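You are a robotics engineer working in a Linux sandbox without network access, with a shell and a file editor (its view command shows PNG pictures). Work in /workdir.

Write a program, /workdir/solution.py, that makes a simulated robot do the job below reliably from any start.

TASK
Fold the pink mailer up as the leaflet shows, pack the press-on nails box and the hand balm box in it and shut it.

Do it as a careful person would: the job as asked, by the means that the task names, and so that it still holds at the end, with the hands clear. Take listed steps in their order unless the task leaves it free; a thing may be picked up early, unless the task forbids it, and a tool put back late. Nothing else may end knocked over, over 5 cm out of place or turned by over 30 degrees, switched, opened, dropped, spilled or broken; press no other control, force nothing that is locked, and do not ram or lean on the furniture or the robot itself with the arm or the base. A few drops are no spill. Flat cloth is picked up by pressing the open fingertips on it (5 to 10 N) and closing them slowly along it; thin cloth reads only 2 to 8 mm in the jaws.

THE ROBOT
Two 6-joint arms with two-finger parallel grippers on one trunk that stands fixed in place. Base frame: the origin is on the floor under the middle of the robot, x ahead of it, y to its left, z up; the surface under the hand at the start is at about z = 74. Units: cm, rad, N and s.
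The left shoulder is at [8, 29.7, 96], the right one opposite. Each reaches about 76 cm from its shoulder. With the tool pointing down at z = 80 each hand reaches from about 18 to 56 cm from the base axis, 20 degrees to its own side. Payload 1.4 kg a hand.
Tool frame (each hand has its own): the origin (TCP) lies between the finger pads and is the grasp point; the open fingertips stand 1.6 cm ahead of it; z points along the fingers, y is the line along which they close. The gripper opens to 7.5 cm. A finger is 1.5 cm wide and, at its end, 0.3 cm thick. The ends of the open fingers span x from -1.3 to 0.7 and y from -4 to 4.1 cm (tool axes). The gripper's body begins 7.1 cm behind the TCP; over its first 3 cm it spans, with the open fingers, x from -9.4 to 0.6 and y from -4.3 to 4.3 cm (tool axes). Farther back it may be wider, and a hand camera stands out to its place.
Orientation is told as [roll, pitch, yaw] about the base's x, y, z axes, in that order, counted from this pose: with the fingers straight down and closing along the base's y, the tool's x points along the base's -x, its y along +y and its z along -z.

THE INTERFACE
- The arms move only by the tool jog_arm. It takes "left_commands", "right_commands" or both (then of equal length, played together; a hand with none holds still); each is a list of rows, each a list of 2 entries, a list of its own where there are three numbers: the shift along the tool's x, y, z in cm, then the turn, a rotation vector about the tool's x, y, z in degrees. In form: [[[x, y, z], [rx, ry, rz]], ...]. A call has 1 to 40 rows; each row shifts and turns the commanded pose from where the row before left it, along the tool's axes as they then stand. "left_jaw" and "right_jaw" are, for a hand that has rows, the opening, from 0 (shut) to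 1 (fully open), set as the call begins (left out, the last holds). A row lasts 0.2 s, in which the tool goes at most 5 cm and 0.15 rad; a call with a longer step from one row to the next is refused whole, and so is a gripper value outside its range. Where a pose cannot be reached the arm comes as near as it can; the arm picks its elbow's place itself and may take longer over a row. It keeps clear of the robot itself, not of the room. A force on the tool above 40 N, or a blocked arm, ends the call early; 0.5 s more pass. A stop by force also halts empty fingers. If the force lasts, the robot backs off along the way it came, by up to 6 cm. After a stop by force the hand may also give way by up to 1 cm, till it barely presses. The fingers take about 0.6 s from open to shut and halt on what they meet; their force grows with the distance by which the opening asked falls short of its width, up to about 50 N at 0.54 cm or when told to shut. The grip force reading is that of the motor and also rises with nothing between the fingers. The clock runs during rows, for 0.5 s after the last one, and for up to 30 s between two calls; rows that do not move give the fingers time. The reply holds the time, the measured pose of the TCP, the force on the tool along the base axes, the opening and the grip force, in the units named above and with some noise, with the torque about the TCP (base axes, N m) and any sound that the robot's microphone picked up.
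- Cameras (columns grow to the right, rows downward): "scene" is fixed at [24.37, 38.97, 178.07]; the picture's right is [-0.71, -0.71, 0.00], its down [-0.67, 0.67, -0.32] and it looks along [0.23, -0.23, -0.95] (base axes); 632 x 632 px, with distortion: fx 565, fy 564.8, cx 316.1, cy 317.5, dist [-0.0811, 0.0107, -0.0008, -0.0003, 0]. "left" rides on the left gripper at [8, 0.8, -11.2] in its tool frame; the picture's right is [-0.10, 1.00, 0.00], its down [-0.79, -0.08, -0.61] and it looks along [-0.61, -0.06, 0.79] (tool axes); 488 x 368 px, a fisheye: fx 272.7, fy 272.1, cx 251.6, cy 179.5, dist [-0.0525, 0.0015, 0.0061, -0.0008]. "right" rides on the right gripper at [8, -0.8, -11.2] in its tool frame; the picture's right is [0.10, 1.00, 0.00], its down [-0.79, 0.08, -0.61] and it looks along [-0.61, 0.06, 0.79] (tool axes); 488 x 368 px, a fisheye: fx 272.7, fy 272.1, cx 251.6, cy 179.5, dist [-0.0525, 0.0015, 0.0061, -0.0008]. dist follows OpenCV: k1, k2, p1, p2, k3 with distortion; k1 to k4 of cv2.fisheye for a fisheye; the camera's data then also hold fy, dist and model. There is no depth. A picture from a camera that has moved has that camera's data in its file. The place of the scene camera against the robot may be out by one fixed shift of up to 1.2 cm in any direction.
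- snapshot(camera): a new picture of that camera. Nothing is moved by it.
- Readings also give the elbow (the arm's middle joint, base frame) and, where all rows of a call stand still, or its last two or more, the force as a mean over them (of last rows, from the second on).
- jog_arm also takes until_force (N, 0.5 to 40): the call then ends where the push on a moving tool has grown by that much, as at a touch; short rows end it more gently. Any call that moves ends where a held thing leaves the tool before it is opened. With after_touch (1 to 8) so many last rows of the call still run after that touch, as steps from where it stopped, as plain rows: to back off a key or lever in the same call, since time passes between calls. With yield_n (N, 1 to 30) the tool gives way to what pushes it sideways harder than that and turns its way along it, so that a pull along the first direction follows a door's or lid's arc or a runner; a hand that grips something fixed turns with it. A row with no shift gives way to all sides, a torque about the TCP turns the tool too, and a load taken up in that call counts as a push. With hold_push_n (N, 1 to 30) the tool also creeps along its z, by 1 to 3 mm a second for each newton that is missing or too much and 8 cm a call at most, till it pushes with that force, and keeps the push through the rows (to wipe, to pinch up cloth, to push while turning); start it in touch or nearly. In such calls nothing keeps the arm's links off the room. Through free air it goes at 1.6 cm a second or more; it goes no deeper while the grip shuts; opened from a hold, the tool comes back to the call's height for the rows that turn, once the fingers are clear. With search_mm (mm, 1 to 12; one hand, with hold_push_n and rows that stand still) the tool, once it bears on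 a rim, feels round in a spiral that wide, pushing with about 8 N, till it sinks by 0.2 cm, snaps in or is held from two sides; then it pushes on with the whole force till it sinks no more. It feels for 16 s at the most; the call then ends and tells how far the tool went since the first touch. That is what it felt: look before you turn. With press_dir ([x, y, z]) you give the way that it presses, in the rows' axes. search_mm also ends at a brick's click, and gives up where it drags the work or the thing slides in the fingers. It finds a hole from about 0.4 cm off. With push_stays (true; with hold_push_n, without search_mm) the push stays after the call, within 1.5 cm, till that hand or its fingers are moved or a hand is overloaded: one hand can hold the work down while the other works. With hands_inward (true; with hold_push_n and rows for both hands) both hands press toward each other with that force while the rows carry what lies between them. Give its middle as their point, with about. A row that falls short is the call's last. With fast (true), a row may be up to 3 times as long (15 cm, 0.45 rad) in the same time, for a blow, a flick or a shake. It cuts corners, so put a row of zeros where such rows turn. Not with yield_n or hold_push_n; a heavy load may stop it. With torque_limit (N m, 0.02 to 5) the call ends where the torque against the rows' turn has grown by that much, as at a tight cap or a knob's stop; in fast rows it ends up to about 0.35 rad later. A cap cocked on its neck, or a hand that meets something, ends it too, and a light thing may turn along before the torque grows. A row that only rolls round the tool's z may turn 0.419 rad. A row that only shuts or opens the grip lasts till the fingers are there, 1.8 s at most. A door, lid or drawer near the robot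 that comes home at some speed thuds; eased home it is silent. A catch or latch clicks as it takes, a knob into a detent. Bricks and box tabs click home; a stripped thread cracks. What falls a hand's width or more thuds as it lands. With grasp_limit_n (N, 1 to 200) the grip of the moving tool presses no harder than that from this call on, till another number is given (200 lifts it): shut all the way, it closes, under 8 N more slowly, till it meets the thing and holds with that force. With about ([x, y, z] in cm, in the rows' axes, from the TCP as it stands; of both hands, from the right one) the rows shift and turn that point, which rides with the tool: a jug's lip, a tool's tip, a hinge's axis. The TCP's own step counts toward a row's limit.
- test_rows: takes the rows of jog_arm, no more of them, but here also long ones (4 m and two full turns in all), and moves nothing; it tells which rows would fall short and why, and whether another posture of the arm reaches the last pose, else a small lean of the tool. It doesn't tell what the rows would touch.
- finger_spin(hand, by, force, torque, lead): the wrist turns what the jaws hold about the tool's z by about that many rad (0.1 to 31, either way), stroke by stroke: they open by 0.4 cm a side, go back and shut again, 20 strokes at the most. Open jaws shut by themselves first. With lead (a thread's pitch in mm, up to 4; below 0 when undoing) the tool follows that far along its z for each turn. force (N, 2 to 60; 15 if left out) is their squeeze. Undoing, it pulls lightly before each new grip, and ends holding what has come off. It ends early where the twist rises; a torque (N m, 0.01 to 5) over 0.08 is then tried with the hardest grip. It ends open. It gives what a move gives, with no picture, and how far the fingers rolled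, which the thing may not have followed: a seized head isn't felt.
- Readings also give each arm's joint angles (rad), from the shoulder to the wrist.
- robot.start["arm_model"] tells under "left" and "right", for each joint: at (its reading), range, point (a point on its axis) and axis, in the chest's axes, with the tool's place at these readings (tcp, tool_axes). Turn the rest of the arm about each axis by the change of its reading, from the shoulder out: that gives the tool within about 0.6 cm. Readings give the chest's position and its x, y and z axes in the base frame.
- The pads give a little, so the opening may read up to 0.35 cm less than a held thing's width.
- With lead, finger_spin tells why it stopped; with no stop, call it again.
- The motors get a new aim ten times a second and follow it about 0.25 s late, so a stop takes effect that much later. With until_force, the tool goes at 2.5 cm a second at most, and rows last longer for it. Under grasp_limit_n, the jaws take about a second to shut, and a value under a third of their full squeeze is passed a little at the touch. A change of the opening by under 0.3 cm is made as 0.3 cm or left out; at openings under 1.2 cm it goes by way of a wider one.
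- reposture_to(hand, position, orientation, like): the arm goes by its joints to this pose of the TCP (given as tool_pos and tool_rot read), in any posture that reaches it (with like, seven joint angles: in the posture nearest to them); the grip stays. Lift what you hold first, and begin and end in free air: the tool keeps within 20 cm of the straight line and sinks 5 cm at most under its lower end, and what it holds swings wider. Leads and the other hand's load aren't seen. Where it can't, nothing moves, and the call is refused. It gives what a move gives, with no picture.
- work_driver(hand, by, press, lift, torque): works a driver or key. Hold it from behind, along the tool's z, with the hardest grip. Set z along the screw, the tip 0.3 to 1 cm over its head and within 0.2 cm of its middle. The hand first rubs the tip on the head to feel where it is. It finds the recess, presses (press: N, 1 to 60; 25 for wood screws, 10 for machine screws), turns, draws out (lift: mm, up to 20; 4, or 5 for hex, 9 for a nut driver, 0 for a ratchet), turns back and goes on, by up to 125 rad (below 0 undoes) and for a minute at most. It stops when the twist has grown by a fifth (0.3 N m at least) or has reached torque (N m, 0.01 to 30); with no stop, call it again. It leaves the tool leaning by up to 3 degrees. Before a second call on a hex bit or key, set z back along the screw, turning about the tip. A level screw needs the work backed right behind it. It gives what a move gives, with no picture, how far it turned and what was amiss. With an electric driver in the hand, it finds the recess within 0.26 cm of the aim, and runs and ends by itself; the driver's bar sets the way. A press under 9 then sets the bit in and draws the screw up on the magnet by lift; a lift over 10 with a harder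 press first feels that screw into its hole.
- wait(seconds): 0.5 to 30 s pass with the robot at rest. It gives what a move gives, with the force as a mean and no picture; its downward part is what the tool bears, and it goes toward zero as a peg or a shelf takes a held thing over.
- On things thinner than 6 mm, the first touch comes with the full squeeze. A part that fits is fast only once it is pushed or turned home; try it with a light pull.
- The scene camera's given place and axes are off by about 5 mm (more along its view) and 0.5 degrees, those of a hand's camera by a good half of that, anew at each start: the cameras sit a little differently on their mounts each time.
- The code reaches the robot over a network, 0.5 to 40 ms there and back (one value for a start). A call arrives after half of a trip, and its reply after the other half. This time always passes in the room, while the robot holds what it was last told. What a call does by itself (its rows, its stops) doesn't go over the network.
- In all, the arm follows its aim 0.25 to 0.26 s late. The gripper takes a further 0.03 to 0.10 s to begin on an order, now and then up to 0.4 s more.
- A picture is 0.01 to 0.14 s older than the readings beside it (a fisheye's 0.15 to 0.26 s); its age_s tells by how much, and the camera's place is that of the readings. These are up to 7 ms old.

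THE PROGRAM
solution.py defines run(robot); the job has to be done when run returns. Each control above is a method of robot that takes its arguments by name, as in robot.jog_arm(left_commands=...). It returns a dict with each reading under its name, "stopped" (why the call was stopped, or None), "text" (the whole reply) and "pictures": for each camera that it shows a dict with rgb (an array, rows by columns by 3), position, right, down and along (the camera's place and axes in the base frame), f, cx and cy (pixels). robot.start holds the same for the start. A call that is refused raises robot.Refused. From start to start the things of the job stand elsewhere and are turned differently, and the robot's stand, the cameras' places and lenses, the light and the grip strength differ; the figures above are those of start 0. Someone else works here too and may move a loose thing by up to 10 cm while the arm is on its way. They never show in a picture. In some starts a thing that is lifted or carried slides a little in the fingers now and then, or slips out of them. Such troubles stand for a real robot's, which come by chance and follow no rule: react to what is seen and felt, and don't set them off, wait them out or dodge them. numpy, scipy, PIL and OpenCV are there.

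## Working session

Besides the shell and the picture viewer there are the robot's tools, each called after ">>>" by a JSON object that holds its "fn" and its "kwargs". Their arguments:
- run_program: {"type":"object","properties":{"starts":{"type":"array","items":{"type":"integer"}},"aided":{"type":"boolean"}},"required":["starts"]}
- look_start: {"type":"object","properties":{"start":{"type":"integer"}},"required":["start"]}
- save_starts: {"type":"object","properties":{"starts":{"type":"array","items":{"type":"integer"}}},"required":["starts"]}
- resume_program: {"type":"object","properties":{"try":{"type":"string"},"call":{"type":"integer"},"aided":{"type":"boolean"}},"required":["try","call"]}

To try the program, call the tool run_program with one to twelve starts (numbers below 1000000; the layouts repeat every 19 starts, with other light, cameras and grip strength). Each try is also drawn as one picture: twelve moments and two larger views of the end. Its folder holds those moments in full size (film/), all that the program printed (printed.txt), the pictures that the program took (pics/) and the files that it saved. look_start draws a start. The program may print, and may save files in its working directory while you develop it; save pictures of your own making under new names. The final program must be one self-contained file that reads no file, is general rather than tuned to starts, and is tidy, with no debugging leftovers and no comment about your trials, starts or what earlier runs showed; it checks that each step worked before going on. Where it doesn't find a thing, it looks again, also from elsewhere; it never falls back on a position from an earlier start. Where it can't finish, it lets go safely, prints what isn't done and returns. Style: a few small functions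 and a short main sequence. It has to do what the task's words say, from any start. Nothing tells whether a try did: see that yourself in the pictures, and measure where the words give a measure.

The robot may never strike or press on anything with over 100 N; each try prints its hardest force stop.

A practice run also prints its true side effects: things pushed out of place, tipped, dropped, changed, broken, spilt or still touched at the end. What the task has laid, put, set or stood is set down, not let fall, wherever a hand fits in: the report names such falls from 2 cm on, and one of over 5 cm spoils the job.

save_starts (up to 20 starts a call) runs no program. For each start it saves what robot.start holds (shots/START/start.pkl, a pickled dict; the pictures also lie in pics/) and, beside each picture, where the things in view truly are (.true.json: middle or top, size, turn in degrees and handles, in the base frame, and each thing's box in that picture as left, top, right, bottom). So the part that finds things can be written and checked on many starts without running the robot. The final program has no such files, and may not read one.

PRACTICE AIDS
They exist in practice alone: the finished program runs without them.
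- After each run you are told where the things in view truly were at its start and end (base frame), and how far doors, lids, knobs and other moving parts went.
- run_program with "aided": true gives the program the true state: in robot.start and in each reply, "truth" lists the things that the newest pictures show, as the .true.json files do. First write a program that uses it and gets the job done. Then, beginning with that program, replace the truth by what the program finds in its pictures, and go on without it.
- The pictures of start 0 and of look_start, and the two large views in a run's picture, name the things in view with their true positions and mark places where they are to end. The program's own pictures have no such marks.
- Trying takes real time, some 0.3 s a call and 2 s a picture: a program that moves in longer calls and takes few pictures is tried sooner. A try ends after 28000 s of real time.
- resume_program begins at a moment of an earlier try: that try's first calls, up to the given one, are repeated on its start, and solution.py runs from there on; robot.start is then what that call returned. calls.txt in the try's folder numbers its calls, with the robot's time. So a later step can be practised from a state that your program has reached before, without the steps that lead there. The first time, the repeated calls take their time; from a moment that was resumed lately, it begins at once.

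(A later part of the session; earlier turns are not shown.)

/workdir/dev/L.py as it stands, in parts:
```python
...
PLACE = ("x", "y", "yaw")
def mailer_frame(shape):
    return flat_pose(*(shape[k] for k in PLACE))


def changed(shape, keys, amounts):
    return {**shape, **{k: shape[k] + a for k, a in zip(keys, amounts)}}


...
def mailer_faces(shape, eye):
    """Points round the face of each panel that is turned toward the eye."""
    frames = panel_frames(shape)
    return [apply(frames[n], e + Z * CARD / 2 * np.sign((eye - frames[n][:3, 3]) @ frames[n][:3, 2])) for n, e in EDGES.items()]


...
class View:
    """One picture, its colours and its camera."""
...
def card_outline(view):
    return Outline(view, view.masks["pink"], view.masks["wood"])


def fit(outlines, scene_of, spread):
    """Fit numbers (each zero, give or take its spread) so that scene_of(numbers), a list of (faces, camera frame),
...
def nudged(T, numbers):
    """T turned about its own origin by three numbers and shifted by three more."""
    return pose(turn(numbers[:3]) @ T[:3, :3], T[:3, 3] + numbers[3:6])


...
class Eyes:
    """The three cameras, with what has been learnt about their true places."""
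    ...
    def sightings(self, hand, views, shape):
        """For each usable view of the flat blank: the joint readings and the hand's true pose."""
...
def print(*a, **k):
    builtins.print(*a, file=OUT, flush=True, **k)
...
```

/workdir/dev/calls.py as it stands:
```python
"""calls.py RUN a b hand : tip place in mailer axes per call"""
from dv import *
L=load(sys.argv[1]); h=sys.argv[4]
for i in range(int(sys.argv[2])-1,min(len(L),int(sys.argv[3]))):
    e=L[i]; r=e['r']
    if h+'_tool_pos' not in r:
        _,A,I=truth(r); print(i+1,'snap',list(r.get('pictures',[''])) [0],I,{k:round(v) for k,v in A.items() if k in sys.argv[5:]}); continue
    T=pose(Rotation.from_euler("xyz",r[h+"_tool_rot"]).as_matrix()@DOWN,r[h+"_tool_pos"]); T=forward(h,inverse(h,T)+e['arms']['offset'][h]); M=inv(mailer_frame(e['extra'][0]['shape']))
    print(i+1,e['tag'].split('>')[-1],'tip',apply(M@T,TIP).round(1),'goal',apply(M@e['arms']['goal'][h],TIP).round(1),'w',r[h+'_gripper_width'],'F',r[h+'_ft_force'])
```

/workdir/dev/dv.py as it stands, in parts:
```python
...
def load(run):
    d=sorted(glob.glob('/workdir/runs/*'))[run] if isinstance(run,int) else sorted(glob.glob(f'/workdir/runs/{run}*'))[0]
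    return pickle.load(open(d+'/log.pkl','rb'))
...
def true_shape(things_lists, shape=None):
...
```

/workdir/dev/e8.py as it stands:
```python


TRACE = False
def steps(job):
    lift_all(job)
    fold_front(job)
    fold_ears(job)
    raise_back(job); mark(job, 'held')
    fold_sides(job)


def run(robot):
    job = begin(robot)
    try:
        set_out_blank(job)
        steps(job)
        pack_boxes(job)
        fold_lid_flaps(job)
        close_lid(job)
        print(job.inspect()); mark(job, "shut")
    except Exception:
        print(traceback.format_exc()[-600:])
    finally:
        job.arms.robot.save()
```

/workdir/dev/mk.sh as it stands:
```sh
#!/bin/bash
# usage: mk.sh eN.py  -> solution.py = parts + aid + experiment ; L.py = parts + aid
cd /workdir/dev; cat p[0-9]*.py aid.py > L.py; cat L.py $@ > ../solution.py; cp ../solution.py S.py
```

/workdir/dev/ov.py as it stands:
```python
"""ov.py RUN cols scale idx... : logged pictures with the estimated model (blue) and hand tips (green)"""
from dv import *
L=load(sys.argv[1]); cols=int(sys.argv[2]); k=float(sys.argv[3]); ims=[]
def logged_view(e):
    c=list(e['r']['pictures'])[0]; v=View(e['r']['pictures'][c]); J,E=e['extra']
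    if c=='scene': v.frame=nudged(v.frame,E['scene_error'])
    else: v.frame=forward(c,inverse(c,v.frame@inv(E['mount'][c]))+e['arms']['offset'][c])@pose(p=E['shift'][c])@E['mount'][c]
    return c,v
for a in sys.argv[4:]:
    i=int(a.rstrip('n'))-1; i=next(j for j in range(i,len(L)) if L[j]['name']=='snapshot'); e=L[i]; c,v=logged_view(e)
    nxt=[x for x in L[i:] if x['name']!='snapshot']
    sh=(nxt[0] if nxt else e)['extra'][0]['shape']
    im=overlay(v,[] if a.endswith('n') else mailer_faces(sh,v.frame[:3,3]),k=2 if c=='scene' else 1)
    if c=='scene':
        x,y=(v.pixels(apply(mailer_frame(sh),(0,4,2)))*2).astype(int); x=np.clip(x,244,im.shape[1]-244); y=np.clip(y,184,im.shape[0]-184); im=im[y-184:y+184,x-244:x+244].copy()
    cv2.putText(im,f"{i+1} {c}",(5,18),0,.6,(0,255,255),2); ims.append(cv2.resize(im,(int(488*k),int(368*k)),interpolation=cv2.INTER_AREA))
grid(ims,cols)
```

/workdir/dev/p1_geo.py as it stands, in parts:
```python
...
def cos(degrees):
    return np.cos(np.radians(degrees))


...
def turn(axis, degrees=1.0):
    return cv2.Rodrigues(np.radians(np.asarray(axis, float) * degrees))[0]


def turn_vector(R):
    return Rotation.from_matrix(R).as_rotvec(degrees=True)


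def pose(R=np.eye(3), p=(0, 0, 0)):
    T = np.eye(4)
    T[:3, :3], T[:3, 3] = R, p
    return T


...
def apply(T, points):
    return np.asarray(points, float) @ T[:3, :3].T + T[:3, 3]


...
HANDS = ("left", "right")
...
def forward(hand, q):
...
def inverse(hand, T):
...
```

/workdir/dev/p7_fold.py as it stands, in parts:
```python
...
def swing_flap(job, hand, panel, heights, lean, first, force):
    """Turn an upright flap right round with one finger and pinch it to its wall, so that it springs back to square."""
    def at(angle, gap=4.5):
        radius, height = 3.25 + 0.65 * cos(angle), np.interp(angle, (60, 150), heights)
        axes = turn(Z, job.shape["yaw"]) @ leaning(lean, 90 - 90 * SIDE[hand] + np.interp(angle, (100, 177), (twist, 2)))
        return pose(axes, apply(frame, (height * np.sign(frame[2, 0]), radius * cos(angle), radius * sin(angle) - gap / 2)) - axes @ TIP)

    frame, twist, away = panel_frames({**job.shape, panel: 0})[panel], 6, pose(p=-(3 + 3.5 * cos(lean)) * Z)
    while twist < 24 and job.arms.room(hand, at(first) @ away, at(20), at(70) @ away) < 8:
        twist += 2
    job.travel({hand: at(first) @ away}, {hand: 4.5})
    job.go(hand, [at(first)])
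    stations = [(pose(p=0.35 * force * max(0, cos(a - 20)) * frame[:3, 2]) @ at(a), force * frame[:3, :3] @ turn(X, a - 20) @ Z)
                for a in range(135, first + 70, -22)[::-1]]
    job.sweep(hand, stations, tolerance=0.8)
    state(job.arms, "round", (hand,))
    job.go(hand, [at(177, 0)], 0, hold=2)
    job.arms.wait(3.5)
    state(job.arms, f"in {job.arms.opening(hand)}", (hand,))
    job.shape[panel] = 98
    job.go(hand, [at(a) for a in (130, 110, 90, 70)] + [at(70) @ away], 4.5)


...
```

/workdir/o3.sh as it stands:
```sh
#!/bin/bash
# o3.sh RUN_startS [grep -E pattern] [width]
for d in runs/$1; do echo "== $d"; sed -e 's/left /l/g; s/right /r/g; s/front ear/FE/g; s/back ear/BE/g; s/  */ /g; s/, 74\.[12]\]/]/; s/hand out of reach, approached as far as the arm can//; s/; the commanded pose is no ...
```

>>> {"fn": "resume_program", "kwargs": {"try": "060_start5", "call": 452, "aided": true}}

```text
start 5: the program ran to its end; ended at 578 s after 82 calls; force stops 0; side effects: none; picture: runs/062_start5/film.png
truly, at the start (base frame, cm): pink mailer middle [22.4, 12.5, 74.1], turned -80.0 degrees; press-on nails box middle [55.6, -18.8, 75.6], turned -180.0 degrees; pink mailer inside top [22.8, 12.6, 74.3], turned -80.0 degrees; hand balm box middle [55.7, -28.1, 75.6], turned -180.0 degrees; pink mailer back wall middle [30.9, 14.1, 74.1], turned to -0.0 degrees (shut 90.0, open 0.0); pink mailer right back ear middle [32.7, 2.7, 74.1], turned to 0.0 degrees (shut 90.0, open 0.0); pink mailer lid middle [39.1, 15.5, 74.1], turned to -0.0 degrees (shut 90.0, open 0.0); pink mailer right lid wing middle [41.0, 5.4, 74.1], turned to 0.0 degrees (shut 90.0, open 0.0); guest towel middle [23.6, -44.0, 76.1], its own corners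 [[19.2, -39.2, 74.3], [25.2, -45.5, 74.6], [31.5, -54.0, 74.6], [28.8, -33.4, 74.5]], 35% lying open; pink mailer right outer wall middle [24.6, 0.5, 74.1], turned to -0.0 degrees (shut 90.0, open 0.0); pink mailer right wall top middle [25.2, -2.7, 74.1], turned to 0.0 degrees (shut 90.0, open 0.0); pink mailer left back ear middle [28.7, 25.3, 74.1], turned to 0.0 degrees (shut 90.0, open 0.0); pink mailer tuck flap middle [47.0, 17.0, 74.1], turned to -0.0 degrees (shut 90.0, open 0.0); pink mailer left lid wing middle [37.4, 25.7, 74.1], turned to 0.0 degrees (shut 90.0, open 0.0); pink mailer right inner wall middle [25.7, -5.8, 74.1], turned to 0.0 degrees (shut 90.0, open 0.0); pink mailer front wall middle [14.0, 11.0, 74.1], turned to 0.0 degrees (shut 90.0, open 0.0)
truly, at the end (base frame, cm): pink mailer middle [35.4, 13.3, 74.1], turned -94.0 degrees; press-on nails box middle [34.6, 13.4, 75.1], turned -94.0 degrees; pink mailer inside top [35.8, 13.2, 74.3], turned -94.0 degrees; hand balm box middle [34.6, 13.5, 76.8], turned -95.0 degrees; pink mailer left wall top middle [36.0, 22.3, 80.0], turned to 81.1 degrees (shut 90.0, open 0.0); pink mailer right wall top middle [34.8, 4.3, 80.0], turned to 81.3 degrees (shut 90.0, open 0.0); pink mailer right lid wing middle [39.2, 4.2, 85.8], turned to 75.2 degrees (shut 90.0, open 0.0); pink mailer left outer wall middle [36.0, 22.6, 77.1], turned to 89.6 degrees (shut 90.0, open 0.0); pink mailer right outer wall middle [34.7, 3.9, 77.1], turned to 89.6 degrees (shut 90.0, open 0.0); pink mailer left lid wing middle [40.3, 20.8, 85.8], turned to 100.2 degrees (shut 90.0, open 0.0); pink mailer left inner wall middle [36.0, 21.9, 77.2], turned to 98.1 degrees (shut 90.0, open 0.0); pink mailer right inner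 wall middle [34.8, 4.6, 77.2], turned to 97.9 degrees (shut 90.0, open 0.0); pink mailer front wall middle [29.7, 13.7, 77.0], turned to 89.5 degrees (shut 90.0, open 0.0); pink mailer lid middle [41.8, 12.8, 85.4], turned to -6.6 degrees (shut 90.0, open 0.0); pink mailer tuck flap middle [40.9, 12.9, 92.8], turned to 47.7 degrees (shut 90.0, open 0.0); pink mailer back wall middle [41.1, 12.9, 77.1], turned to 89.1 degrees (shut 90.0, open 0.0)
truly, parts that move: pink mailer back wall turns from 90 (shut) to 0 (open) degrees: -0 at the start, -0 to 91.3 on the way, 89.1 at the end; pink mailer right back ear turns from 90 (shut) to 0 (open) degrees: 0 at the start, 0 to 89.5 on the way, 89.5 at the end; pink mailer lid turns from 90 (shut) to 0 (open) degrees: -0 at the start, -17.8 to 6.1 on the way, -6.6 at the end; pink mailer right lid wing turns from 90 (shut) to 0 (open) degrees: 0 at the start, 0 to 131.2 on the way, 75.2 at the end; pink mailer right outer wall turns from 90 (shut) to 0 (open) degrees: -0 at the start, -0 to 89.6 on the way, 89.6 at the end; pink mailer right wall top turns from 90 (shut) to 0 (open) degrees: 0 at the start, 0 to 81.3 on the way, 81.3 at the end; pink mailer left back ear turns from 90 (shut) to 0 (open) degrees: 0 at the start, 0 to 89.5 on the way, 89.5 at the end; pink mailer tuck flap turns from 90 (shut) to 0 (open) degrees: -0 at the start, -13.5 to 97.4 on the way, 47.7 at the end
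```

```bash
cd /workdir && ./o3.sh '062*' . 250 | sed -E 's/ (R|L)[oitFB]=[0-9]+//g'
```

```text
== runs/062_start5
 . 461 l [-11.7 5.2 7.8] lead=[0. 0. 0.] miss=[ 0.2 -0. -0.3] F=91 Lw=26 B=91 lid=6 (34.6, 13.7, 74.3, -90.0, 2)
 . 463 l [-10.8 4.3 7.6] lead=[ 0.2 -0. -0.2] miss=[ 0.2 -0. -0. ] Lw=52 (34.6, 13.7, 74.3, -90.0, 1)
 . 465 l [-9. 3.5 7.5] lead=[ 0.3 -0. -0.2] miss=[0.8 0.5 0.2] Lw=91 lid=0 (34.6, 13.7, 74.2, -90.0, 0)
 . 467 l [-9.1 3.3 7.4] lead=[ 0.9 0.3 -0.1] miss=[0.9 0.3 0.3] Lw=86 (34.6, 13.7, 74.1, -90.0, 0)
 . 469 l [-9.3 3.6 7.5] lead=[1.5 0.5 0.1] miss=[0.7 0.1 0.1] Lw=84 lid=-3 B=90 
 . 471 l [-8.1 4.3 7.8] lead=[2. 0.6 0.2] miss=[0.4 0. 0.1] Lw=100 lid=-6 B=88 (34.6, 13.6, 74.1, -91.0, 0)
 . 473 l [-6.9 5.6 8. ] lead=[2.2 0.6 0.3] miss=[-0. 0.1 0.1] Lw=116 lid=-9 B=86 (34.9, 13.5, 74.1, -93.0, 0)
 . 475 l [-6.1 6.6 8.1] lead=[2.2 0.8 0.4] miss=[-0.3 0.1 0.3] Lw=128 F=90 lid=-12 B=84 (35.1, 13.4, 74.2, -93.0, 0)
## 476 t=517.4 round ([35.1, 13.4], -93.0, 0) F=90 B=84 lid=-12 Lw=128
## 479 t=522.6 in 0.55 ([35.2, 13.3, 74.3], -94.0, 1) F=90 B=89 lid=-1 Lw=172 T=-14
0.8004866180048662
@@ 488 t=530.5 wing | est 34.2 14.0 -92.0 B=87 | true ([35.2, 13.3], -93.0, 0) F=90 B=89 lid=-1 Lw=100 T=-1
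 . 497 r [11.8 4.3 7. ] lead=[0. 0. 0.] miss=[1.1 0.1 0.5] F=91 Rw=30 Lw=100 B=91 lid=3 (34.7, 13.0, 74.3, -97.0, 2)
 . 499 r [12.1 4.3 6.8] lead=[0.8 0.1 0.3] miss=[1.2 0.4 0.6] (34.7, 13.0, 74.3, -97.0, 1)
 . 501 r [12.2 4.6 6.9] lead=[1.6 0.3 0.8] miss=[0.9 0.5 0.6] Rw=26 
 . 503 r [10.9 4.3 7.4] lead=[2.3 0.6 1.2] miss=[0.2 0.2 0.2] Rw=46 lid=-2 (34.7, 13.1, 74.3, -96.0, 1)
 . 505 r [8.9 4. 7.6] lead=[2.4 0.8 1.3] miss=[ 0.2 -0.6 0. ] Rw=78 lid=-5 B=89 (34.8, 13.1, 74.2, -96.0, 1)
 . 507 r [7.5 4.9 8. ] lead=[2.5 0.4 1.4] miss=[-0.3 -0.7 -0.1] Rw=99 lid=-8 (34.9, 13.2, 74.2, -95.0, 0)
 . 509 r [6.8 5.9 8.2] lead=[ 2.3 -0.1 1.3] miss=[-0.3 -0.2 -0.1] Rw=110 B=87 (35.1, 13.3, 74.2, -94.0, 0)
 . 511 r [6.2 6.6 8.2] lead=[ 2.1 -0.2 1.2] miss=[-0.3 -0.1 0.1] Rw=121 (35.2, 13.4, 74.2, -93.0, 0)
## 512 t=547.8 round ([35.2, 13.4], -93.0, 0) F=90 B=86 lid=-8 Rw=121
## 515 t=553.1 in 3.38 ([35.5, 13.4], -93.0, 0) F=89 B=88 lid=-4 Rw=131
## 521 t=560.0 gripped 0.21 ([35.5, 13.3], -94.0, 0) F=89 B=89 Lw=100 Rw=75 T=-2
## 524 t=567.6 twisted ([35.5, 13.4], -94.0, 0) F=89 B=85 lid=-18 Rw=75 T=97
0.8669833729216152
@@ 534 t=577.9 wing | est 34.4 14.0 -92.2 B=87 | true ([35.4, 13.3], -94.0, 0) F=90 B=89 lid=-7 Lw=100 Rw=75 T=48
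```

```bash
cd /workdir/dev; python3 - <<'E'
s=open('p7_fold.py').read()
s=s.replace("radius, height = 3.25 + 0.65 * cos(angle), np.interp(angle, (60, 150), heights)","radius, height = np.interp(abs(angle), (20, 90, 120, 177), (3.85, 3.15, 2.5, 1.8)), np.interp(angle, (50, 120), heights)")
s=s.replace("0.35 * force * max(0, cos(a - 20)) * frame","0.35 * force * cos(a - 10) * frame").replace("range(135, first + 70, -22)","range(120, first + 70, -24)")
s=s.replace("np.interp(angle, (100, 177), (twist, 2))","np.interp(angle, (70, 130), (twist, 3))").replace("for a in (130, 110, 90, 70)]","for a in (120, 105, 90, 70)]")
open('p7_fold.py','w').write(s)
E
python3 calls.py 060_start2 328 342 right Ro Ri;  python3 ov.py 060_start2 3 1 331 332 346n 373 374 284
```

```text
328 fold_side tip [22.  -5.8 11.1] goal [22.1 -5.8 11. ] w 7.49 F [2.0, 2.5, -0.6]
329 fold_side tip [22.9 -5.5 11.1] goal [23.  -5.5 11. ] w 7.49 F [3.5, 3.8, -0.6]
330 fold_side tip [23.  -5.5 11.1] goal [23.  -5.5 11. ] w 7.49 F [2.8, 2.5, -0.4]
331 snap scene ([39.2, 19.6, 74.2], -88.0, 0) {'Ri': 13, 'Ro': 0}
332 snap right ([39.2, 19.6, 74.2], -88.0, 0) {'Ri': 13, 'Ro': 0}
333 fold_side tip [20.8  0.   8.7] goal [20.8 -0.   8.7] w 3.99 F [-3.4, -1.8, 1.3]
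334 fold_side tip [20.8 -0.   2.6] goal [20.8 -0.   2.7] w 3.99 F [-2.3, -0.7, 2.2]
335 fold_side tip [18.7 -0.   1.6] goal [18.8  0.   1.7] w 3.99 F [-2.8, -2.0, 1.7]
336 fold_side tip [17.8  0.2  4.1] goal [17.4  0.1  4.3] w 3.99 F [-1.3, -2.2, -2.1]
337 fold_side tip [16.6  0.2  7.6] goal [16.  -0.   7.6] w 3.99 F [4.7, 0.7, -0.6]
338 fold_side tip [12.1 -0.1 10.9] goal [11.8 -0.2 11. ] w 3.99 F [-1.4, -2.3, -1.5]
339 fold_side tip [ 6.8 -0.3 12.1] goal [ 6.7 -0.2 12. ] w 3.99 F [-4.7, -5.1, -0.1]
340 fold_side tip [ 6.9 -0.1 11.8] goal [ 6.9  0.  11.8] w 3.99 F [-1.0, -1.0, 0.1]
341 fold_side tip [ 7.  -0.1 11.8] goal [ 6.9  0.  11.8] w 3.99 F [-2.9, -2.5, 0.6]
342 fold_side tip [19.8  0.2  8.3] goal [19.8 -0.   8.5] w 3.99 F [4.7, 2.6, -2.1]
```

View /workdir/v/a.png

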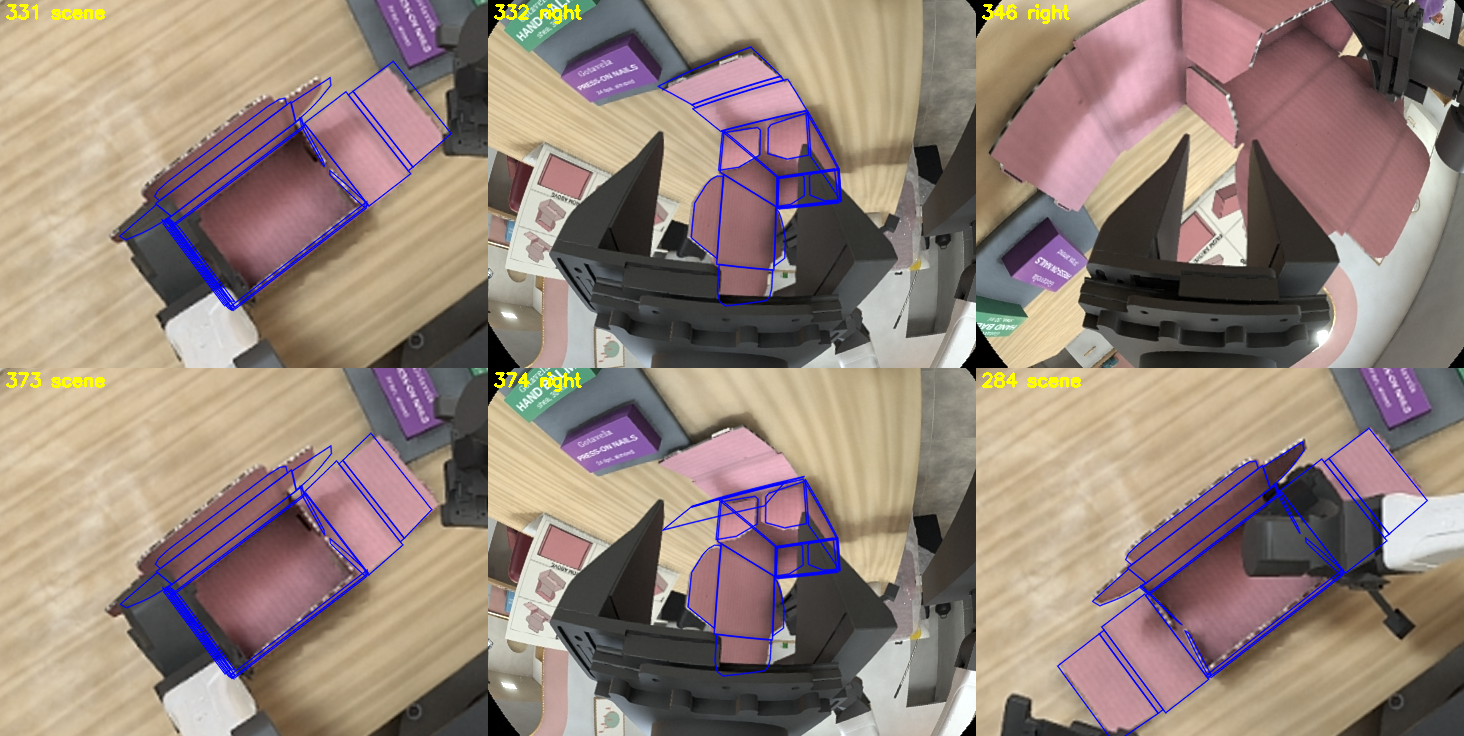

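```bash
cd /workdir/dev; cat dv.py; ./mk.sh e8.py; cat > cal2.py <<'E'
from dv import *
import glob,os
out={}
for d in sorted(glob.glob('/workdir/runs/0[56][70]_start*')):
    run=os.path.basename(d)
    if run[:3] not in('057','060'): continue
    L=load(run); idx=[i for i,e in enumerate(L) if 'calibrate' in e['tag'] and e['name']=='snapshot']
    last=L[idx[-1]]; t=[t for t in last['r']['truth'] if 'mailer' in t['name'] and 'inside' not in t['name']]
    shape=dict(L[idx[0]]['extra'][0]['shape']); E=L[idx[0]]['extra'][1]
    eyes=Eyes.__new__(Eyes); vars(eyes).update(copy.deepcopy(E))
    seen={h:eyes.sightings(h,[View(L[i]['r']['pictures'][h]) for i in idx if h in L[i]['r']['pictures']],shape) for h in HANDS}
    T={}
    for i in idx: T.update({t['name']:t for t in L[i]['r']['truth'] if 'mailer' in t['name']})
    out[run]=dict(shape=shape,seen=seen,truth=T,shift=eyes.shift)
    print(run,len(T),flush=True)
pickle.dump(out,open('cal2.pkl','wb'))
E
time python3 cal2.py >/dev/null; python3 -c "
import pickle
d=pickle.load(open('/workdir/dev/cal2.pkl','rb'))['060_start2']
for k,t in list(d['truth'].items())[:3]: print(t)"
```

```text
import robot_dev
from L import *
import glob, time, json
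def load(run):
    d=sorted(glob.glob('/workdir/runs/*'))[run] if isinstance(run,int) else sorted(glob.glob(f'/workdir/runs/{run}*'))[0]
    return pickle.load(open(d+'/log.pkl','rb'))
NAME={"F":"front","B":"back","lid":"lid","T":"tuck"}
for c,s in (("L","left"),("R","right")):
    NAME.update({c+"o":s+" outer",c+"t":s+" rim",c+"i":s+" inner",c+"F":s+" front ear",c+"B":s+" back ear",c+"w":s+" wing"})
LONG={"pink mailer "+k:NAME[v] for k,v in SHORT.items()}
def true_shape(things_lists, shape=None):
    sh=dict(shape or FLAT); piv={}; c=None
    for T in things_lists:
        for t in T or []:
            if t['name']=='pink mailer': c=t; sh.update(x=t['centre'][0],y=t['centre'][1],yaw=t['yaw'])
            elif 'now' in t: sh[LONG[t['name']]]=t['now']; piv[LONG[t['name']]]=t
    if 'x' not in sh: return sh
    use=[n for n in piv if 'ear' not in n and 'wing' not in n]
    def res(p):
        f=panel_frames(dict(sh,x=p[0],y=p[1],yaw=p[2]))
        return np.concatenate([f[n][:2,3]-piv[n]['pivot'][:2] for n in use]+[[p[0]-sh['x'],p[1]-sh['y'],(p[2]-sh['yaw'])*0.1]])
    p=least_squares(res,[sh['x'],sh['y'],sh['yaw']]).x
    return dict(sh,x=p[0],y=p[1],yaw=p[2])
def overlay(view,faces,frame=None,col=(255,0,0),im=None,k=1):
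    if im is None: im=cv2.resize(view.picture['rgb'][:,:,::-1],None,fx=k,fy=k,interpolation=cv2.INTER_CUBIC)
    for f in faces: cv2.polylines(im,[np.round(((view.pixels(f,frame)+.5)*k-.5)*8).astype(np.int32)],True,col,1,cv2.LINE_AA,3)
    return im
def grid(ims,cols,path='/workdir/v/a.png'):
    ims=list(ims); h,w=ims[0].shape[:2]; ims=[cv2.resize(i,(w,h)) for i in ims]
    while len(ims)%cols: ims.append(ims[0]*0)
    cv2.imwrite(path,np.vstack([np.hstack(ims[i:i+cols]) for i in range(0,len(ims),cols)]))
def nudge(p): return pose(turn(p[:3]),p[3:6])
def rpose(r,h): return pose(Rotation.from_euler("xyz", r[h + "_tool_rot"]).as_matrix() @ DOWN, r[h + "_tool_pos"])
def logged_view(e):
    c=list(e['r']['pictures'])[0]; v=View(e['r']['pictures'][c]); J,E=e['extra']
    if c=='scene': v.frame=nudged(v.frame,E['scene_error'])
    else: v.frame=forward(c,inverse(c,v.frame@inv(E['mount'][c]))+e['arms']['offset'][c])@pose(p=E['shift'][c])@E['mount'][c]
    return c,v
def replay_job(L, calls):
    """A job whose eyes show logged pictures."""
    job=Job.__new__(Job); vars(job).update(copy.deepcopy(L[calls[0]-1]['extra'][0])); V=dict(logged_view(L[i-1]) for i in calls)
    job.eyes=type('E',(),{'look':staticmethod(lambda c:V[c])})(); return job,VTraceback (most recent call last):
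  File "/workdir/dev/cal2.py", line 15, in <module>
    print(run,len(T),flush=True)
    ~~~~~^^^^^^^^^^^^^^^^^^^^^^^
  File "/workdir/dev/L.py", line 1140, in print
    builtins.print(*a, file=OUT, flush=True, **k)
    ~~~~~~~~~~~~~~^^^^^^^^^^^^^^^^^^^^^^^^^^^^^^^
TypeError: print() got multiple values for keyword argument 'flush'

real	0m1.070s
user	0m1.154s
sys	0m0.152s
Traceback (most recent call last):
  File "<string>", line 3, in <module>
    d=pickle.load(open('/workdir/dev/cal2.pkl','rb'))['060_start2']
                  ~~~~^^^^^^^^^^^^^^^^^^^^^^^^^^^^^^
FileNotFoundError: [Errno 2] No such file or directory: '/workdir/dev/cal2.pkl'
```

```bash
cd /workdir/dev; sed -i 's/,flush=True//; s/truth=T,/truth=true_shape([L[i]["r"]["truth"] for i in idx]),/' cal2.py; python3 cal2.py >/dev/null; cat > cal3.py <<'E'
from dv import *
D=pickle.load(open('cal2.pkl','rb'))
for run,d in D.items():
    moved=mailer_frame(d['truth'])@inv(mailer_frame(d['shape']))
    for h in HANDS:
        S=[(q,moved@T) for q,T in d['seen'][h]]
        def err(o): return np.concatenate([o/[2,3,3,5,4,6]]+[np.r_[turn_vector(m[:3,:3])/.3,m[:3,3]/.1] for m in [inv(forward(h,q+o))@T for q,T in S]])
        r=least_squares(err,np.zeros(6)); e=r.fun[6:].reshape(-1,6)
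        print(run[:3]+run[9:].rjust(3),h[0],r.x.round(1),'rot',(e[:,:3].mean(0)*.3).round(1),round(e[:,:3].std(0).mean()*.3,2),'pos',(e[:,3:].mean(0)*.1).round(1),round(e[:,3:].std(0).mean()*.1,2),'tip',np.mean([(T-forward(h,q))[:3,3] for q,T in S],0).round(1))
E
python3 cal3.py | sed 's/  */ /g'
```

```text
057 1 l [-0.4 2.1 -2.8 3.3 -1.3 -1.3] rot [-0.1 0.2 0. ] 0.11 pos [-0. -0. 0.1] 0.2 tip [ 0.1 -0.1 -0. ]
057 1 r [-0.9 3. -4.5 6. 1. -1.8] rot [ 0.1 0.2 -0.1] 0.21 pos [0.1 0.1 0. ] 0.21 tip [ 0.5 -1. -0.6]
057 10 l [ 0.4 -1.3 1.5 -2. -0.3 -1. ] rot [-0.1 -0. -0. ] 0.12 pos [-0.1 0.1 0. ] 0.11 tip [ 0.2 -0.2 0.1]
057 10 r [ 0. 0.1 0.2 -0.5 -0.2 -0.2] rot [ 0.1 0. -0. ] 0.08 pos [0. 0. 0.] 0.09 tip [ 0. 0.1 -0.1]
057 12 l [ 1. -1.3 1.4 -2.2 0.9 -1.4] rot [-0.1 -0.1 -0. ] 0.13 pos [-0. 0. 0.] 0.07 tip [ 0.2 -0.3 0.1]
057 12 r [-0.9 1.1 -1.6 2.4 -0.3 1.1] rot [ 0.1 0.1 -0. ] 0.09 pos [0.1 0. 0. ] 0.13 tip [ 0.3 -0.6 -0.2]
057 17 l [ 0.4 -1. 0.8 -1.3 -0.2 -0. ] rot [-0.1 -0. -0. ] 0.15 pos [-0.1 0. 0. ] 0.1 tip [ 0.1 -0.3 0.3]
057 17 r [ 0.8 -2.5 3.3 -4.5 0.4 5.5] rot [ 0.1 -0. 0. ] 0.17 pos [-0. -0.1 -0. ] 0.13 tip [-0.3 0.8 0.6]
057 4 l [-0.1 3.3 -4.3 4.9 -0.3 -2. ] rot [-0.1 0.2 0. ] 0.22 pos [-0. -0.1 0.1] 0.22 tip [ 0.2 0.1 -0.2]
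057 4 r [-0.9 2.1 -2.7 4. 0. -1.3] rot [ 0.1 0.1 -0.1] 0.1 pos [0.1 0.1 0. ] 0.2 tip [ 0.2 -0.8 -0.6]
057 7 l [ 0.5 -0.1 -0.1 -0.2 0.5 0.1] rot [-0.2 0. -0. ] 0.14 pos [-0.1 0. 0. ] 0.08 tip [ 0.1 -0.2 0.1]
057 7 r [ 1.2 -0.7 0.9 -2.1 1.1 -2. ] rot [0.1 0.1 0. ] 0.22 pos [ 0. -0. 0.] 0.09 tip [-0. 0.6 0.2]
060 10 l [ 0.4 -1.3 1.4 -2. -0.2 -1. ] rot [-0. -0. -0.] 0.12 pos [-0.1 0.1 0. ] 0.1 tip [ 0.2 -0.2 0.1]
060 10 r [ 0. 0.1 0.2 -0.5 -0.2 -0.1] rot [ 0.1 0. -0. ] 0.08 pos [0. 0. 0.] 0.09 tip [-0. 0.1 -0.1]
060 14 l [ 0.3 2.4 -3. 3.2 0.7 1.7] rot [0.1 0. 0. ] 0.2 pos [-0. -0. 0.1] 0.19 tip [ 0.1 -0.1 -0.2]
060 14 r [-0.4 1.2 -1.5 2.3 0.5 -0.8] rot [ 0.1 0. -0. ] 0.1 pos [0.1 0.1 0. ] 0.17 tip [ 0.2 -0.6 -0.4]
060 17 l [ 0.4 -0.9 0.7 -1.2 -0.3 -0.1] rot [-0. -0. -0.] 0.11 pos [-0.1 0. 0. ] 0.07 tip [ 0.2 -0.3 0.3]
060 17 r [ 0.7 -2.5 3.6 -4.6 0.3 5.5] rot [ 0.1 -0. 0. ] 0.17 pos [-0. -0.1 -0. ] 0.12 tip [-0.3 0.8 0.6]
060 2 l [ 1.2 1.5 -1.9 2. 0.8 -1.7] rot [-0.1 -0. 0. ] 0.24 pos [-0.1 -0. 0.1] 0.17 tip [ 0.1 -0.4 -0.2]
060 2 r [-0.2 1.6 -2.5 2.8 1.5 2.1] rot [ 0.1 0. -0. ] 0.1 pos [0.1 0.1 0. ] 0.13 tip [ 0.3 -0.3 -0.4]
060 3 l [ 0.7 -0.4 0.2 -0.6 1. 2.1] rot [-0.1 0. -0. ] 0.11 pos [-0.1 0. 0. ] 0.09 tip [ 0.1 -0.2 0.1]
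060 3 r [ 0.6 0.2 -0. -0.7 1.2 1.2] rot [ 0.2 0.1 -0. ] 0.15 pos [-0. 0. 0.] 0.1 tip [ 0. 0.4 -0.1]
060 5 l [-0.2 2.8 -3.9 5.1 -0.3 -0.4] rot [-0.1 0. 0.1] 0.23 pos [-0. -0.1 0.1] 0.28 tip [-0. 0.1 -0.1]
060 5 r [ 0.8 -2.2 3.7 -4.8 0.5 4.7] rot [ 0.1 -0.1 0. ] 0.11 pos [-0. -0. 0.] 0.13 tip [-0.3 0.7 0.3]
```

```bash
cd /workdir/dev; cat > cal3.py <<'E'
from dv import *
D=pickle.load(open('cal2.pkl','rb'))
def fitmodel(h,S,sig):
    sig=np.array(sig,float)
    def model(q,x): 
        T=forward(h,q+x[:6])@pose(turn(x[6:9]),x[9:12]); return nudged(T,x[12:18])
    def err(z): return np.concatenate([z]+[np.r_[turn_vector(m[:3,:3])/.3,m[:3,3]/.1] for m in [inv(model(q,z*sig))@T for q,T in S]])
    r=least_squares(err,np.zeros(18)); return r.x*sig,r.fun[18:].reshape(-1,6)
M={'joints':[2,3,3,5,4,6]+[0]*12,'tool':[0]*6+[3]*3+[.4]*3+[0]*6,'world':[0]*12+[3]*3+[.4]*3,'tool+j':[.4]*6+[3]*3+[.3]*3+[0]*6,'tool+w':[0]*6+[3]*3+[.3]*3+[.5]*3+[.3]*3}
tot={k:[] for k in M}
for run,d in D.items():
    if run in('060_start10','060_start17'): continue
    moved=mailer_frame(d['truth'])@inv(mailer_frame(d['shape']))
    for h in HANDS:
        S=[(q,moved@T) for q,T in d['seen'][h]]
        for k,sig in M.items():
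            x,e=fitmodel(h,S,sig); tot[k].append(e)
            if k=='tool+j': print(run[:3]+run[9:].rjust(3),h[0],x[:6].round(1),x[6:9].round(1),x[9:12].round(2))
for k,v in tot.items():
    e=np.vstack(v); print(k,np.sqrt((e**2).mean(0))*([.3]*3+[.1]*3))
E
python3 cal3.py | sed 's/  */ /g'
```

```text
057 1 l [-0.5 0.1 -0.3 0.9 -0.8 -0. ] [0.6 1.6 0.8] [-0.23 0. 0.23]
057 1 r [-1.2 0.6 -0.3 1.4 0.7 -0. ] [ 1. 2.4 -1.8] [0.03 0.08 0.2 ]
057 10 l [ 0.3 -0.7 0.4 -0.4 -0.2 -0. ] [-0.5 -0.8 1.4] [-0.14 0.16 0.17]
057 10 r [-0.1 -0. -0.1 -0.2 -0.3 -0. ] [ 0.1 0. -0.3] [0.15 0.03 0.17]
057 12 l [ 0.6 -0.7 0.1 -0.4 0.3 -0.1] [-0.6 -0.7 2. ] [0.02 0.13 0.22]
057 12 r [-1. 0.1 -0. 0.7 -0. 0. ] [0.2 1. 1.2] [0.09 0.15 0.18]
057 17 l [ 0.3 -0.8 0.1 -0.1 -0.2 -0. ] [-0.2 -0.6 0.4] [-0.09 0.02 0.16]
057 17 r [ 0.7 -0.9 0.1 -1.1 -0.3 0.1] [ 0.1 -1.5 5.1] [0.2 0.15 0.02]
057 4 l [-0.3 0.6 -0.6 1.2 -0.3 -0. ] [0.3 2.3 1.4] [-0.28 0.08 0.21]
057 4 r [-1.1 0.5 -0.1 1.1 0.2 -0. ] [ 0.3 1.7 -1.3] [0.11 0.13 0.19]
057 7 l [ 0.2 -0.3 0. 0. -0.1 -0. ] [-0.6 0.1 0.2] [-0.13 0.05 0.13]
057 7 r [ 0.7 -0.4 -0.2 -0.7 0.2 -0.1] [ 0.6 -0.5 -2.4] [ 0.15 -0.17 0.22]
060 14 l [ 0.1 0.4 -0.4 1. 0.5 0. ] [ 0.2 1.4 -1.9] [-0.26 -0.1 0.28]
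060 14 r [-0.8 0.2 -0. 0.8 0.3 -0. ] [ 0.4 0.9 -0.9] [0.16 0.11 0.22]
060 2 l [ 0.7 0.2 -0.3 0.9 0.3 -0.1] [-0.1 0.8 1.8] [-0.27 0.13 0.22]
060 2 r [-0.5 0.3 -0.2 0.6 0.8 0.1] [1. 0.7 1.8] [0.06 0.26 0.19]
060 3 l [ 0.3 -0.4 0.1 -0. 0.3 0. ] [-0.6 0.1 -1.6] [-0.12 -0.04 0.17]
060 3 r [ 0.3 -0.1 -0.1 -0.4 0.4 0. ] [ 0.7 -0.2 0.9] [0.06 0.06 0.24]
060 5 l [-0.5 0.6 -0.6 1.7 -0.3 0. ] [0.3 2. 0.1] [-0.23 -0.12 0.13]
060 5 r [ 0.6 -0.7 0.2 -1. -0.2 0.1] [ 0.1 -1.7 4. ] [0.23 0.19 0.19]
joints [0.18 0.21 0.17 0.15 0.2 0.14]
tool [1.06 0.55 0.51 0.31 0.17 0.15]
world [0.38 0.41 0.21 0.12 0.2 0.12]
tool+j [0.68 0.33 0.29 0.1 0.2 0.1 ]
tool+w [0.38 0.21 0.24 0.09 0.12 0.11]
```

```bash
cd /workdir/dev; cat > cal3.py <<'E'
from dv import *
D=pickle.load(open('cal2.pkl','rb'))
def fitmodel(h,S,sig):
    sig=np.array(sig,float)
    def model(q,x): 
        T=pose(forward(h,q+x[:6]+x[6:12])[:3,:3],forward(h,q+x[:6])[:3,3]+x[15:18])@pose(p=x[12:15]); return T
    def err(z): return np.concatenate([z]+[np.r_[turn_vector(m[:3,:3])/.3,m[:3,3]/.1] for m in [inv(model(q,z*sig))@T for q,T in S]])
    r=least_squares(err,np.zeros(18)); return r.x*sig,r.fun[18:].reshape(-1,6),r.cost+.5*np.linalg.slogdet(r.jac.T@r.jac)[1]
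M={'joints':[1,2,3,4,1,3]+[0]*12,'joints+t':[1,2,3,4,1,3]+[0]*6+[.2]*3+[0]*3,'wrist':[.4]*6+[0,0,0,2.5,1,3]+[0]*6,'wrist+t':[.4]*6+[0,0,0,2.5,1,3]+[.2]*3+[0]*3,'all+t':[.4]*6+[1,0,0,2.5,1,3]+[.2]*3+[0]*3,'all+w':[0]*6+[1,0,0,2.5,1,3]+[0]*3+[.4]*3,'all+w+t':[0]*6+[1,0,0,2.5,1,3]+[.2]*3+[.4]*3}
tot={k:[] for k in M}; C=dict.fromkeys(M,0)
for run,d in D.items():
    if run in('060_start10','060_start17'): continue
    moved=mailer_frame(d['truth'])@inv(mailer_frame(d['shape']))
    for h in HANDS:
        S=[(q,moved@T) for q,T in d['seen'][h]]
        for k,sig in M.items():
            x,e,c=fitmodel(h,S,sig); tot[k].append(e); C[k]+=c
            if k=='joints': print(run[:3]+run[9:].rjust(3),h[0],x[:6].round(1),*[(T-forward(h,q))[:3,3].round(1) for q,T in S],'|',*[(T-forward(h,q+x[:6]))[:3,3].round(1) for q,T in S])
for k,v in tot.items():
    e=np.vstack(v); print(k,np.sqrt((e**2).mean(0))*([.3]*3+[.1]*3),round(C[k]))
E
python3 cal3.py | sed 's/  */ /g; s/-0\. /0 /g; s/0\. /0 /g; s/\[ /[/g; s/ \]/]/g'
```

```text
057 1 l [-0.4 2.1 -2.8 3.3 -1.2 -1.3] [0.1 -0.2 -0.2] [0.3 -0.2 0.4] [0.1 0.2 -0.3] | [0 0 -0.3] [0.2 -0.2 0.4] [0 0.2 -0.2]
057 1 r [-0.9 3. -4.5 5.9 1. -1.8] [0.6 -1.3 -0.7] [0.2 -0.6 -0.5] [0.5 -1.1 -0.5] | [0.1 -0.4 -0.2] [0 0.4 0.3] [0.2 0 -0.1]
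057 10 l [0.4 -1.3 1.4 -2. -0.3 -1.] [0.3 -0.5 0.1] [0.2 -0.2 -0.1] [0.1 0 0.1] | [0 -0.3 0.1] [0 0 -0.1] [0 0.2 0]
057 10 r [0 0.1 0.2 -0.5 -0.2 -0.2] [0.1 0.1 -0.2] [-0.1 0.1 0.1] [0.1 0.1 -0.2] | [0.1 0 -0.1] [-0.1 0 0.2] [0.1 0 -0.1]
057 12 l [1. -1.3 1.4 -2.1 0.8 -1.4] [0.3 -0.4 0.1] [0 -0.3 0] [0.2 -0.1 0.1] | [0 -0.2 0.1] [-0.1 0 0] [0 0.1 0]
057 12 r [-0.9 1.1 -1.6 2.4 -0.3 1.1] [0.3 -0.7 -0.3] [0.2 -0.3 0] [0.3 -0.6 -0.4] | [0.1 -0.2 -0.1] [0 0.3 0.2] [0.1 -0.1 -0.2]
057 17 l [0.4 -1. 0.8 -1.3 -0.2 0] [0.1 -0.6 0.2] [0.1 -0.3 0.4] [0.2 -0.2 0.3] | [0 -0.2 0] [-0.1 0 0.1] [0.1 0.2 0]
057 17 r [0.8 -2.4 3.3 -4.4 0.4 5.5] [-0.5 0.9 0.6] [-0.2 0.6 0.8] [-0.2 1. 0.5] | [0.1 0.3 0.1] [-0.1 -0.2 0] [-0.1 0 -0.1]
057 4 l [-0.1 3.2 -4.3 4.8 -0.2 -1.9] [0.2 0 -0.3] [0.2 -0.2 0.1] [0.2 0.3 -0.4] | [0 0.1 -0.3] [0.2 -0.3 0.4] [0.1 0.2 -0.2]
057 4 r [-0.9 2.1 -2.7 4. 0 -1.3] [0.3 -1. -0.8] [0.1 -0.5 -0.2] [0.2 -0.9 -0.6] | [0.1 -0.3 -0.3] [0 0.3 0.4] [0.1 0 -0.1]
057 7 l [0.5 -0.1 -0.1 -0.2 0.4 0.1] [0.1 -0.3 0.1] [0.1 -0.2 0.1] [0.1 0 0] | [0 -0.2 0] [0 0 0.1] [0 0.1 -0.1]
057 7 r [1.1 -0.7 0.9 -2.1 1. -2.] [0.1 0.8 0.2] [-0.1 0.4 0.2] [0 0.6 0.1] | [0.1 0.2 0] [-0.1 -0.1 0.1] [0 0 -0.1]
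060 14 l [0.3 2.4 -3. 3.2 0.7 1.7] [0 -0.1 -0.3] [0.2 -0.4 0] [0.1 0.2 -0.4] | [0 0 -0.2] [0.2 -0.3 0.3] [0 0.3 -0.2]
060 14 r [-0.5 1.2 -1.5 2.3 0.5 -0.8] [0.3 -0.7 -0.6] [0 -0.3 -0.2] [0.2 -0.6 -0.6] | [0.1 -0.2 -0.2] [-0.1 0.2 0.4] [0.1 0 -0.2]
060 2 l [1.2 1.4 -1.8 2. 0.8 -1.7] [0.1 -0.4 -0.2] [0.2 -0.6 0] [0 -0.1 -0.3] | [0 -0.1 -0.1] [0.2 -0.1 0.3] [-0.1 0.2 -0.2]
060 2 r [-0.2 1.6 -2.5 2.8 1.4 2.1] [0.3 -0.5 -0.6] [0.2 -0.1 -0.3] [0.4 -0.3 -0.3] | [0.1 -0.2 -0.2] [-0.1 0.2 0.2] [0.1 0.1 0]
060 3 l [0.6 -0.3 0.2 -0.6 0.9 2.] [0 -0.3 0.1] [0.1 -0.3 0.1] [0.2 0 0.1] | [0 -0.2 0] [0 0 0.] [0 0.2 -0.1]
060 3 r [0.5 0.2 0 -0.7 1.1 1.1] [0 0.4 -0.2] [-0.2 0.3 0] [0.2 0.4 -0.2] | [0 0.1 -0.1] [-0.2 -0.1 0.2] [0.2 0 -0.1]
060 5 l [-0.2 2.8 -3.9 5.1 -0.3 -0.4] [-0.2 0.2 -0.4] [0.1 -0.3 0.4] [-0.1 0.3 -0.4] | [-0.1 0.2 -0.4] [0.3 -0.4 0.5] [0.1 0.2 -0.2]
060 5 r [0.8 -2.2 3.7 -4.8 0.5 4.6] [-0.5 0.8 0.4] [-0.2 0.7 0.5] [-0.2 0.8 0] | [0 0.2 0.1] [0 -0.1 0.1] [-0.1 -0.1 -0.2]
joints [0.19 0.21 0.17 0.16 0.2 0.14] 651
joints+t [0.2 0.21 0.17 0.11 0.13 0.11] 594
wrist [0.16 0.18 0.17 0.12 0.2 0.13] 540
wrist+t [0.17 0.18 0.17 0.1 0.14 0.1] 503
all+t [0.15 0.15 0.17 0.09 0.14 0.1] 508
all+w [0.15 0.14 0.17 0.12 0.2 0.12] 548
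all+w+t [0.15 0.14 0.17 0.08 0.13 0.11] 507
```

```bash
cd /workdir/dev; cat > cal4.py <<'E'
from dv import *
import os
from multiprocessing import Pool
def work(run):
    L=load(run); out={h:[] for h in HANDS}; sh=None; seenq={h:[] for h in HANDS}
    for i,e in enumerate(L):
        if e['name']!='snapshot': continue
        j=i
        while j+1<len(L) and L[j+1]['name']=='snapshot': j+=1
        sh=true_shape([L[k]['r']['truth'] for k in range(i,j+1)],sh)
        h=list(e['r']['pictures'])[0]
        if h=='scene' or 'calibrate' in e['tag'] or 'x' not in sh or i>200: continue
        prev=[x for x in L[:i] if h+'_tool_pos' in x['r']][-1]['r']
        if prev[h+'_gripper_width']<7.3 or prev[h+'_tool_pos'][2]<77: continue
        E=e['extra'][1]; view=View(e['r']['pictures'][h]); q=inverse(h,view.frame@inv(E['mount'][h]))
        if sum(norm(q-p)<6 for p in seenq[h])>=1: continue
        seenq[h].append(q)
        tool=forward(h,q+e['arms']['offset'][h]); mount=pose(p=E['shift'][h])@E['mount'][h]; faces=mailer_faces(sh,view.frame[:3,3])
        err,m=fit([card_outline(view)],lambda x:[(faces,nudged(tool,x)@mount)],[4,4,4,1.5,1.5,1])
        if (m<1.5).sum()>max(80,.7*len(m)): out[h].append((q,nudged(tool,err),'look' if tool[2,3]>83 else 'nip'))
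    return run,out
if __name__=='__main__':
    D=pickle.load(open('cal2.pkl','rb'))
    R=dict(Pool(2).map(work,[r for r in D if r not in('060_start10','060_start17')]))
    pickle.dump(R,open('cal4.pkl','wb')); print({r:[len(v[h]) for h in HANDS] for r,v in R.items()})
E
python3 cal4.py; cat > cal5.py <<'E'
from dv import *
D=pickle.load(open('cal2.pkl','rb')); R=pickle.load(open('cal4.pkl','rb'))
def model(h,q,x): return pose(forward(h,q+x[:6]+x[6:12])[:3,:3],forward(h,q+x[:6])[:3,3]+x[15:18])@pose(p=x[12:15])
def calib(d,sig,tip,noise):
    sig=np.array(sig,float); use=sig>0
    def X_(z):
        x=np.zeros(18); x[use]=z*sig[use]; return x
    def err(n):
        moved=mailer_frame(changed(d['shape'],PLACE,n[:3]))@inv(mailer_frame(d['shape'])); parts=[n[:3]]
        for h,z in zip(HANDS,n[3:].reshape(2,-1)):
            parts.append(z)
            for q,T in d['seen'][h]:
                P=model(h,q,X_(z)); m=inv(P)@moved@T; parts+=[turn_vector(m[:3,:3])/.3,m[:3,3]/noise,(P-forward(h,q))[:3,3]/tip]
        return np.concatenate(parts)
    n=least_squares(err,np.zeros(3+2*use.sum())).x
    return n[:3],{h:X_(z) for h,z in zip(HANDS,n[3:].reshape(2,-1))}
M={'now':([.7,1.2,1.5,3,1.5,4]+[0]*12,99,.1),'joints tip':([1,2.5,3,4,1.2,4]+[0]*12,.5,.15),'joints+t tip':([1,2.5,3,4,1.2,4]+[0]*6+[.2]*3+[0]*3,.5,.15),'wrist':([.4]*6+[0,0,0,2.5,1,3]+[0]*6,99,.15),'wrist+t':([.4]*6+[0,0,0,2.5,1,3]+[.2]*3+[0]*3,99,.15),'all+w':([0]*6+[1,0,0,2.5,1,3]+[0]*3+[.3,.45,.3],99,.15)}
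for k,a in M.items():
    E={'look':[],'nip':[]}; B=[]
    for run in R:
        d=D[run]; n,x=calib(d,*a); est=changed(d['shape'],PLACE,n); B.append([est[c]-d['truth'][c] for c in PLACE])
        W=mailer_frame(est)@inv(mailer_frame(d['truth']))
        for h in HANDS:
            for q,T,kind in R[run][h]:
                P=model(h,q,x[h]); T=W@T
                E[kind].append(np.r_[(T-P)[:3,3] if kind=='nip' else apply(P@inv(T),mailer_frame(est)[:3,3])-mailer_frame(est)[:3,3],turn_vector(T[:3,:3]@P[:3,:3].T)])
    print(k.ljust(13),'blank',np.sqrt(np.mean(np.square(B),0)),*[f"{kind} {np.sqrt(np.mean(np.square(v),0))} max {np.abs(v).max(0)[:3]}" for kind,v in E.items()])
E
python3 cal5.py
```

```text
{'057_start1': [5, 3], '057_start10': [5, 1], '057_start12': [5, 2], '057_start17': [6, 2], '057_start4': [5, 2], '057_start7': [6, 2], '060_start14': [5, 2], '060_start2': [5, 1], '060_start3': [5, 1], '060_start5': [4, 2]}
now           blank [0.95 0.32 0.88] look [0.13 0.3  0.21 0.27 0.38 0.25] max [0.38 0.57 0.6 ] nip [0.12 0.46 0.17 0.4  0.42 0.36] max [0.31 1.02 0.52]
joints tip    blank [0.43 0.18 0.43] look [0.16 0.34 0.42 0.29 0.35 0.27] max [0.48 0.8  0.89] nip [0.2  0.52 0.19 0.41 0.44 0.37] max [0.71 1.38 0.56]
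joints+t tip  blank [0.4  0.19 0.41] look [0.17 0.3  0.39 0.31 0.34 0.28] max [0.48 0.69 0.8 ] nip [0.17 0.46 0.21 0.42 0.43 0.36] max [0.56 1.27 0.64]
wrist         blank [0.37 0.16 0.34] look [0.13 0.34 0.24 0.33 0.33 0.28] max [0.37 0.82 0.58] nip [0.13 0.57 0.16 0.42 0.42 0.36] max [0.37 1.52 0.47]
wrist+t       blank [0.36 0.18 0.31] look [0.13 0.33 0.24 0.34 0.33 0.29] max [0.43 0.79 0.5 ] nip [0.13 0.56 0.16 0.42 0.41 0.36] max [0.29 1.51 0.47]
all+w         blank [0.16 0.26 0.26] look [0.13 0.36 0.29 0.36 0.32 0.29] max [0.36 0.87 0.67] nip [0.14 0.64 0.17 0.41 0.39 0.36] max [0.34 1.84 0.42]
```

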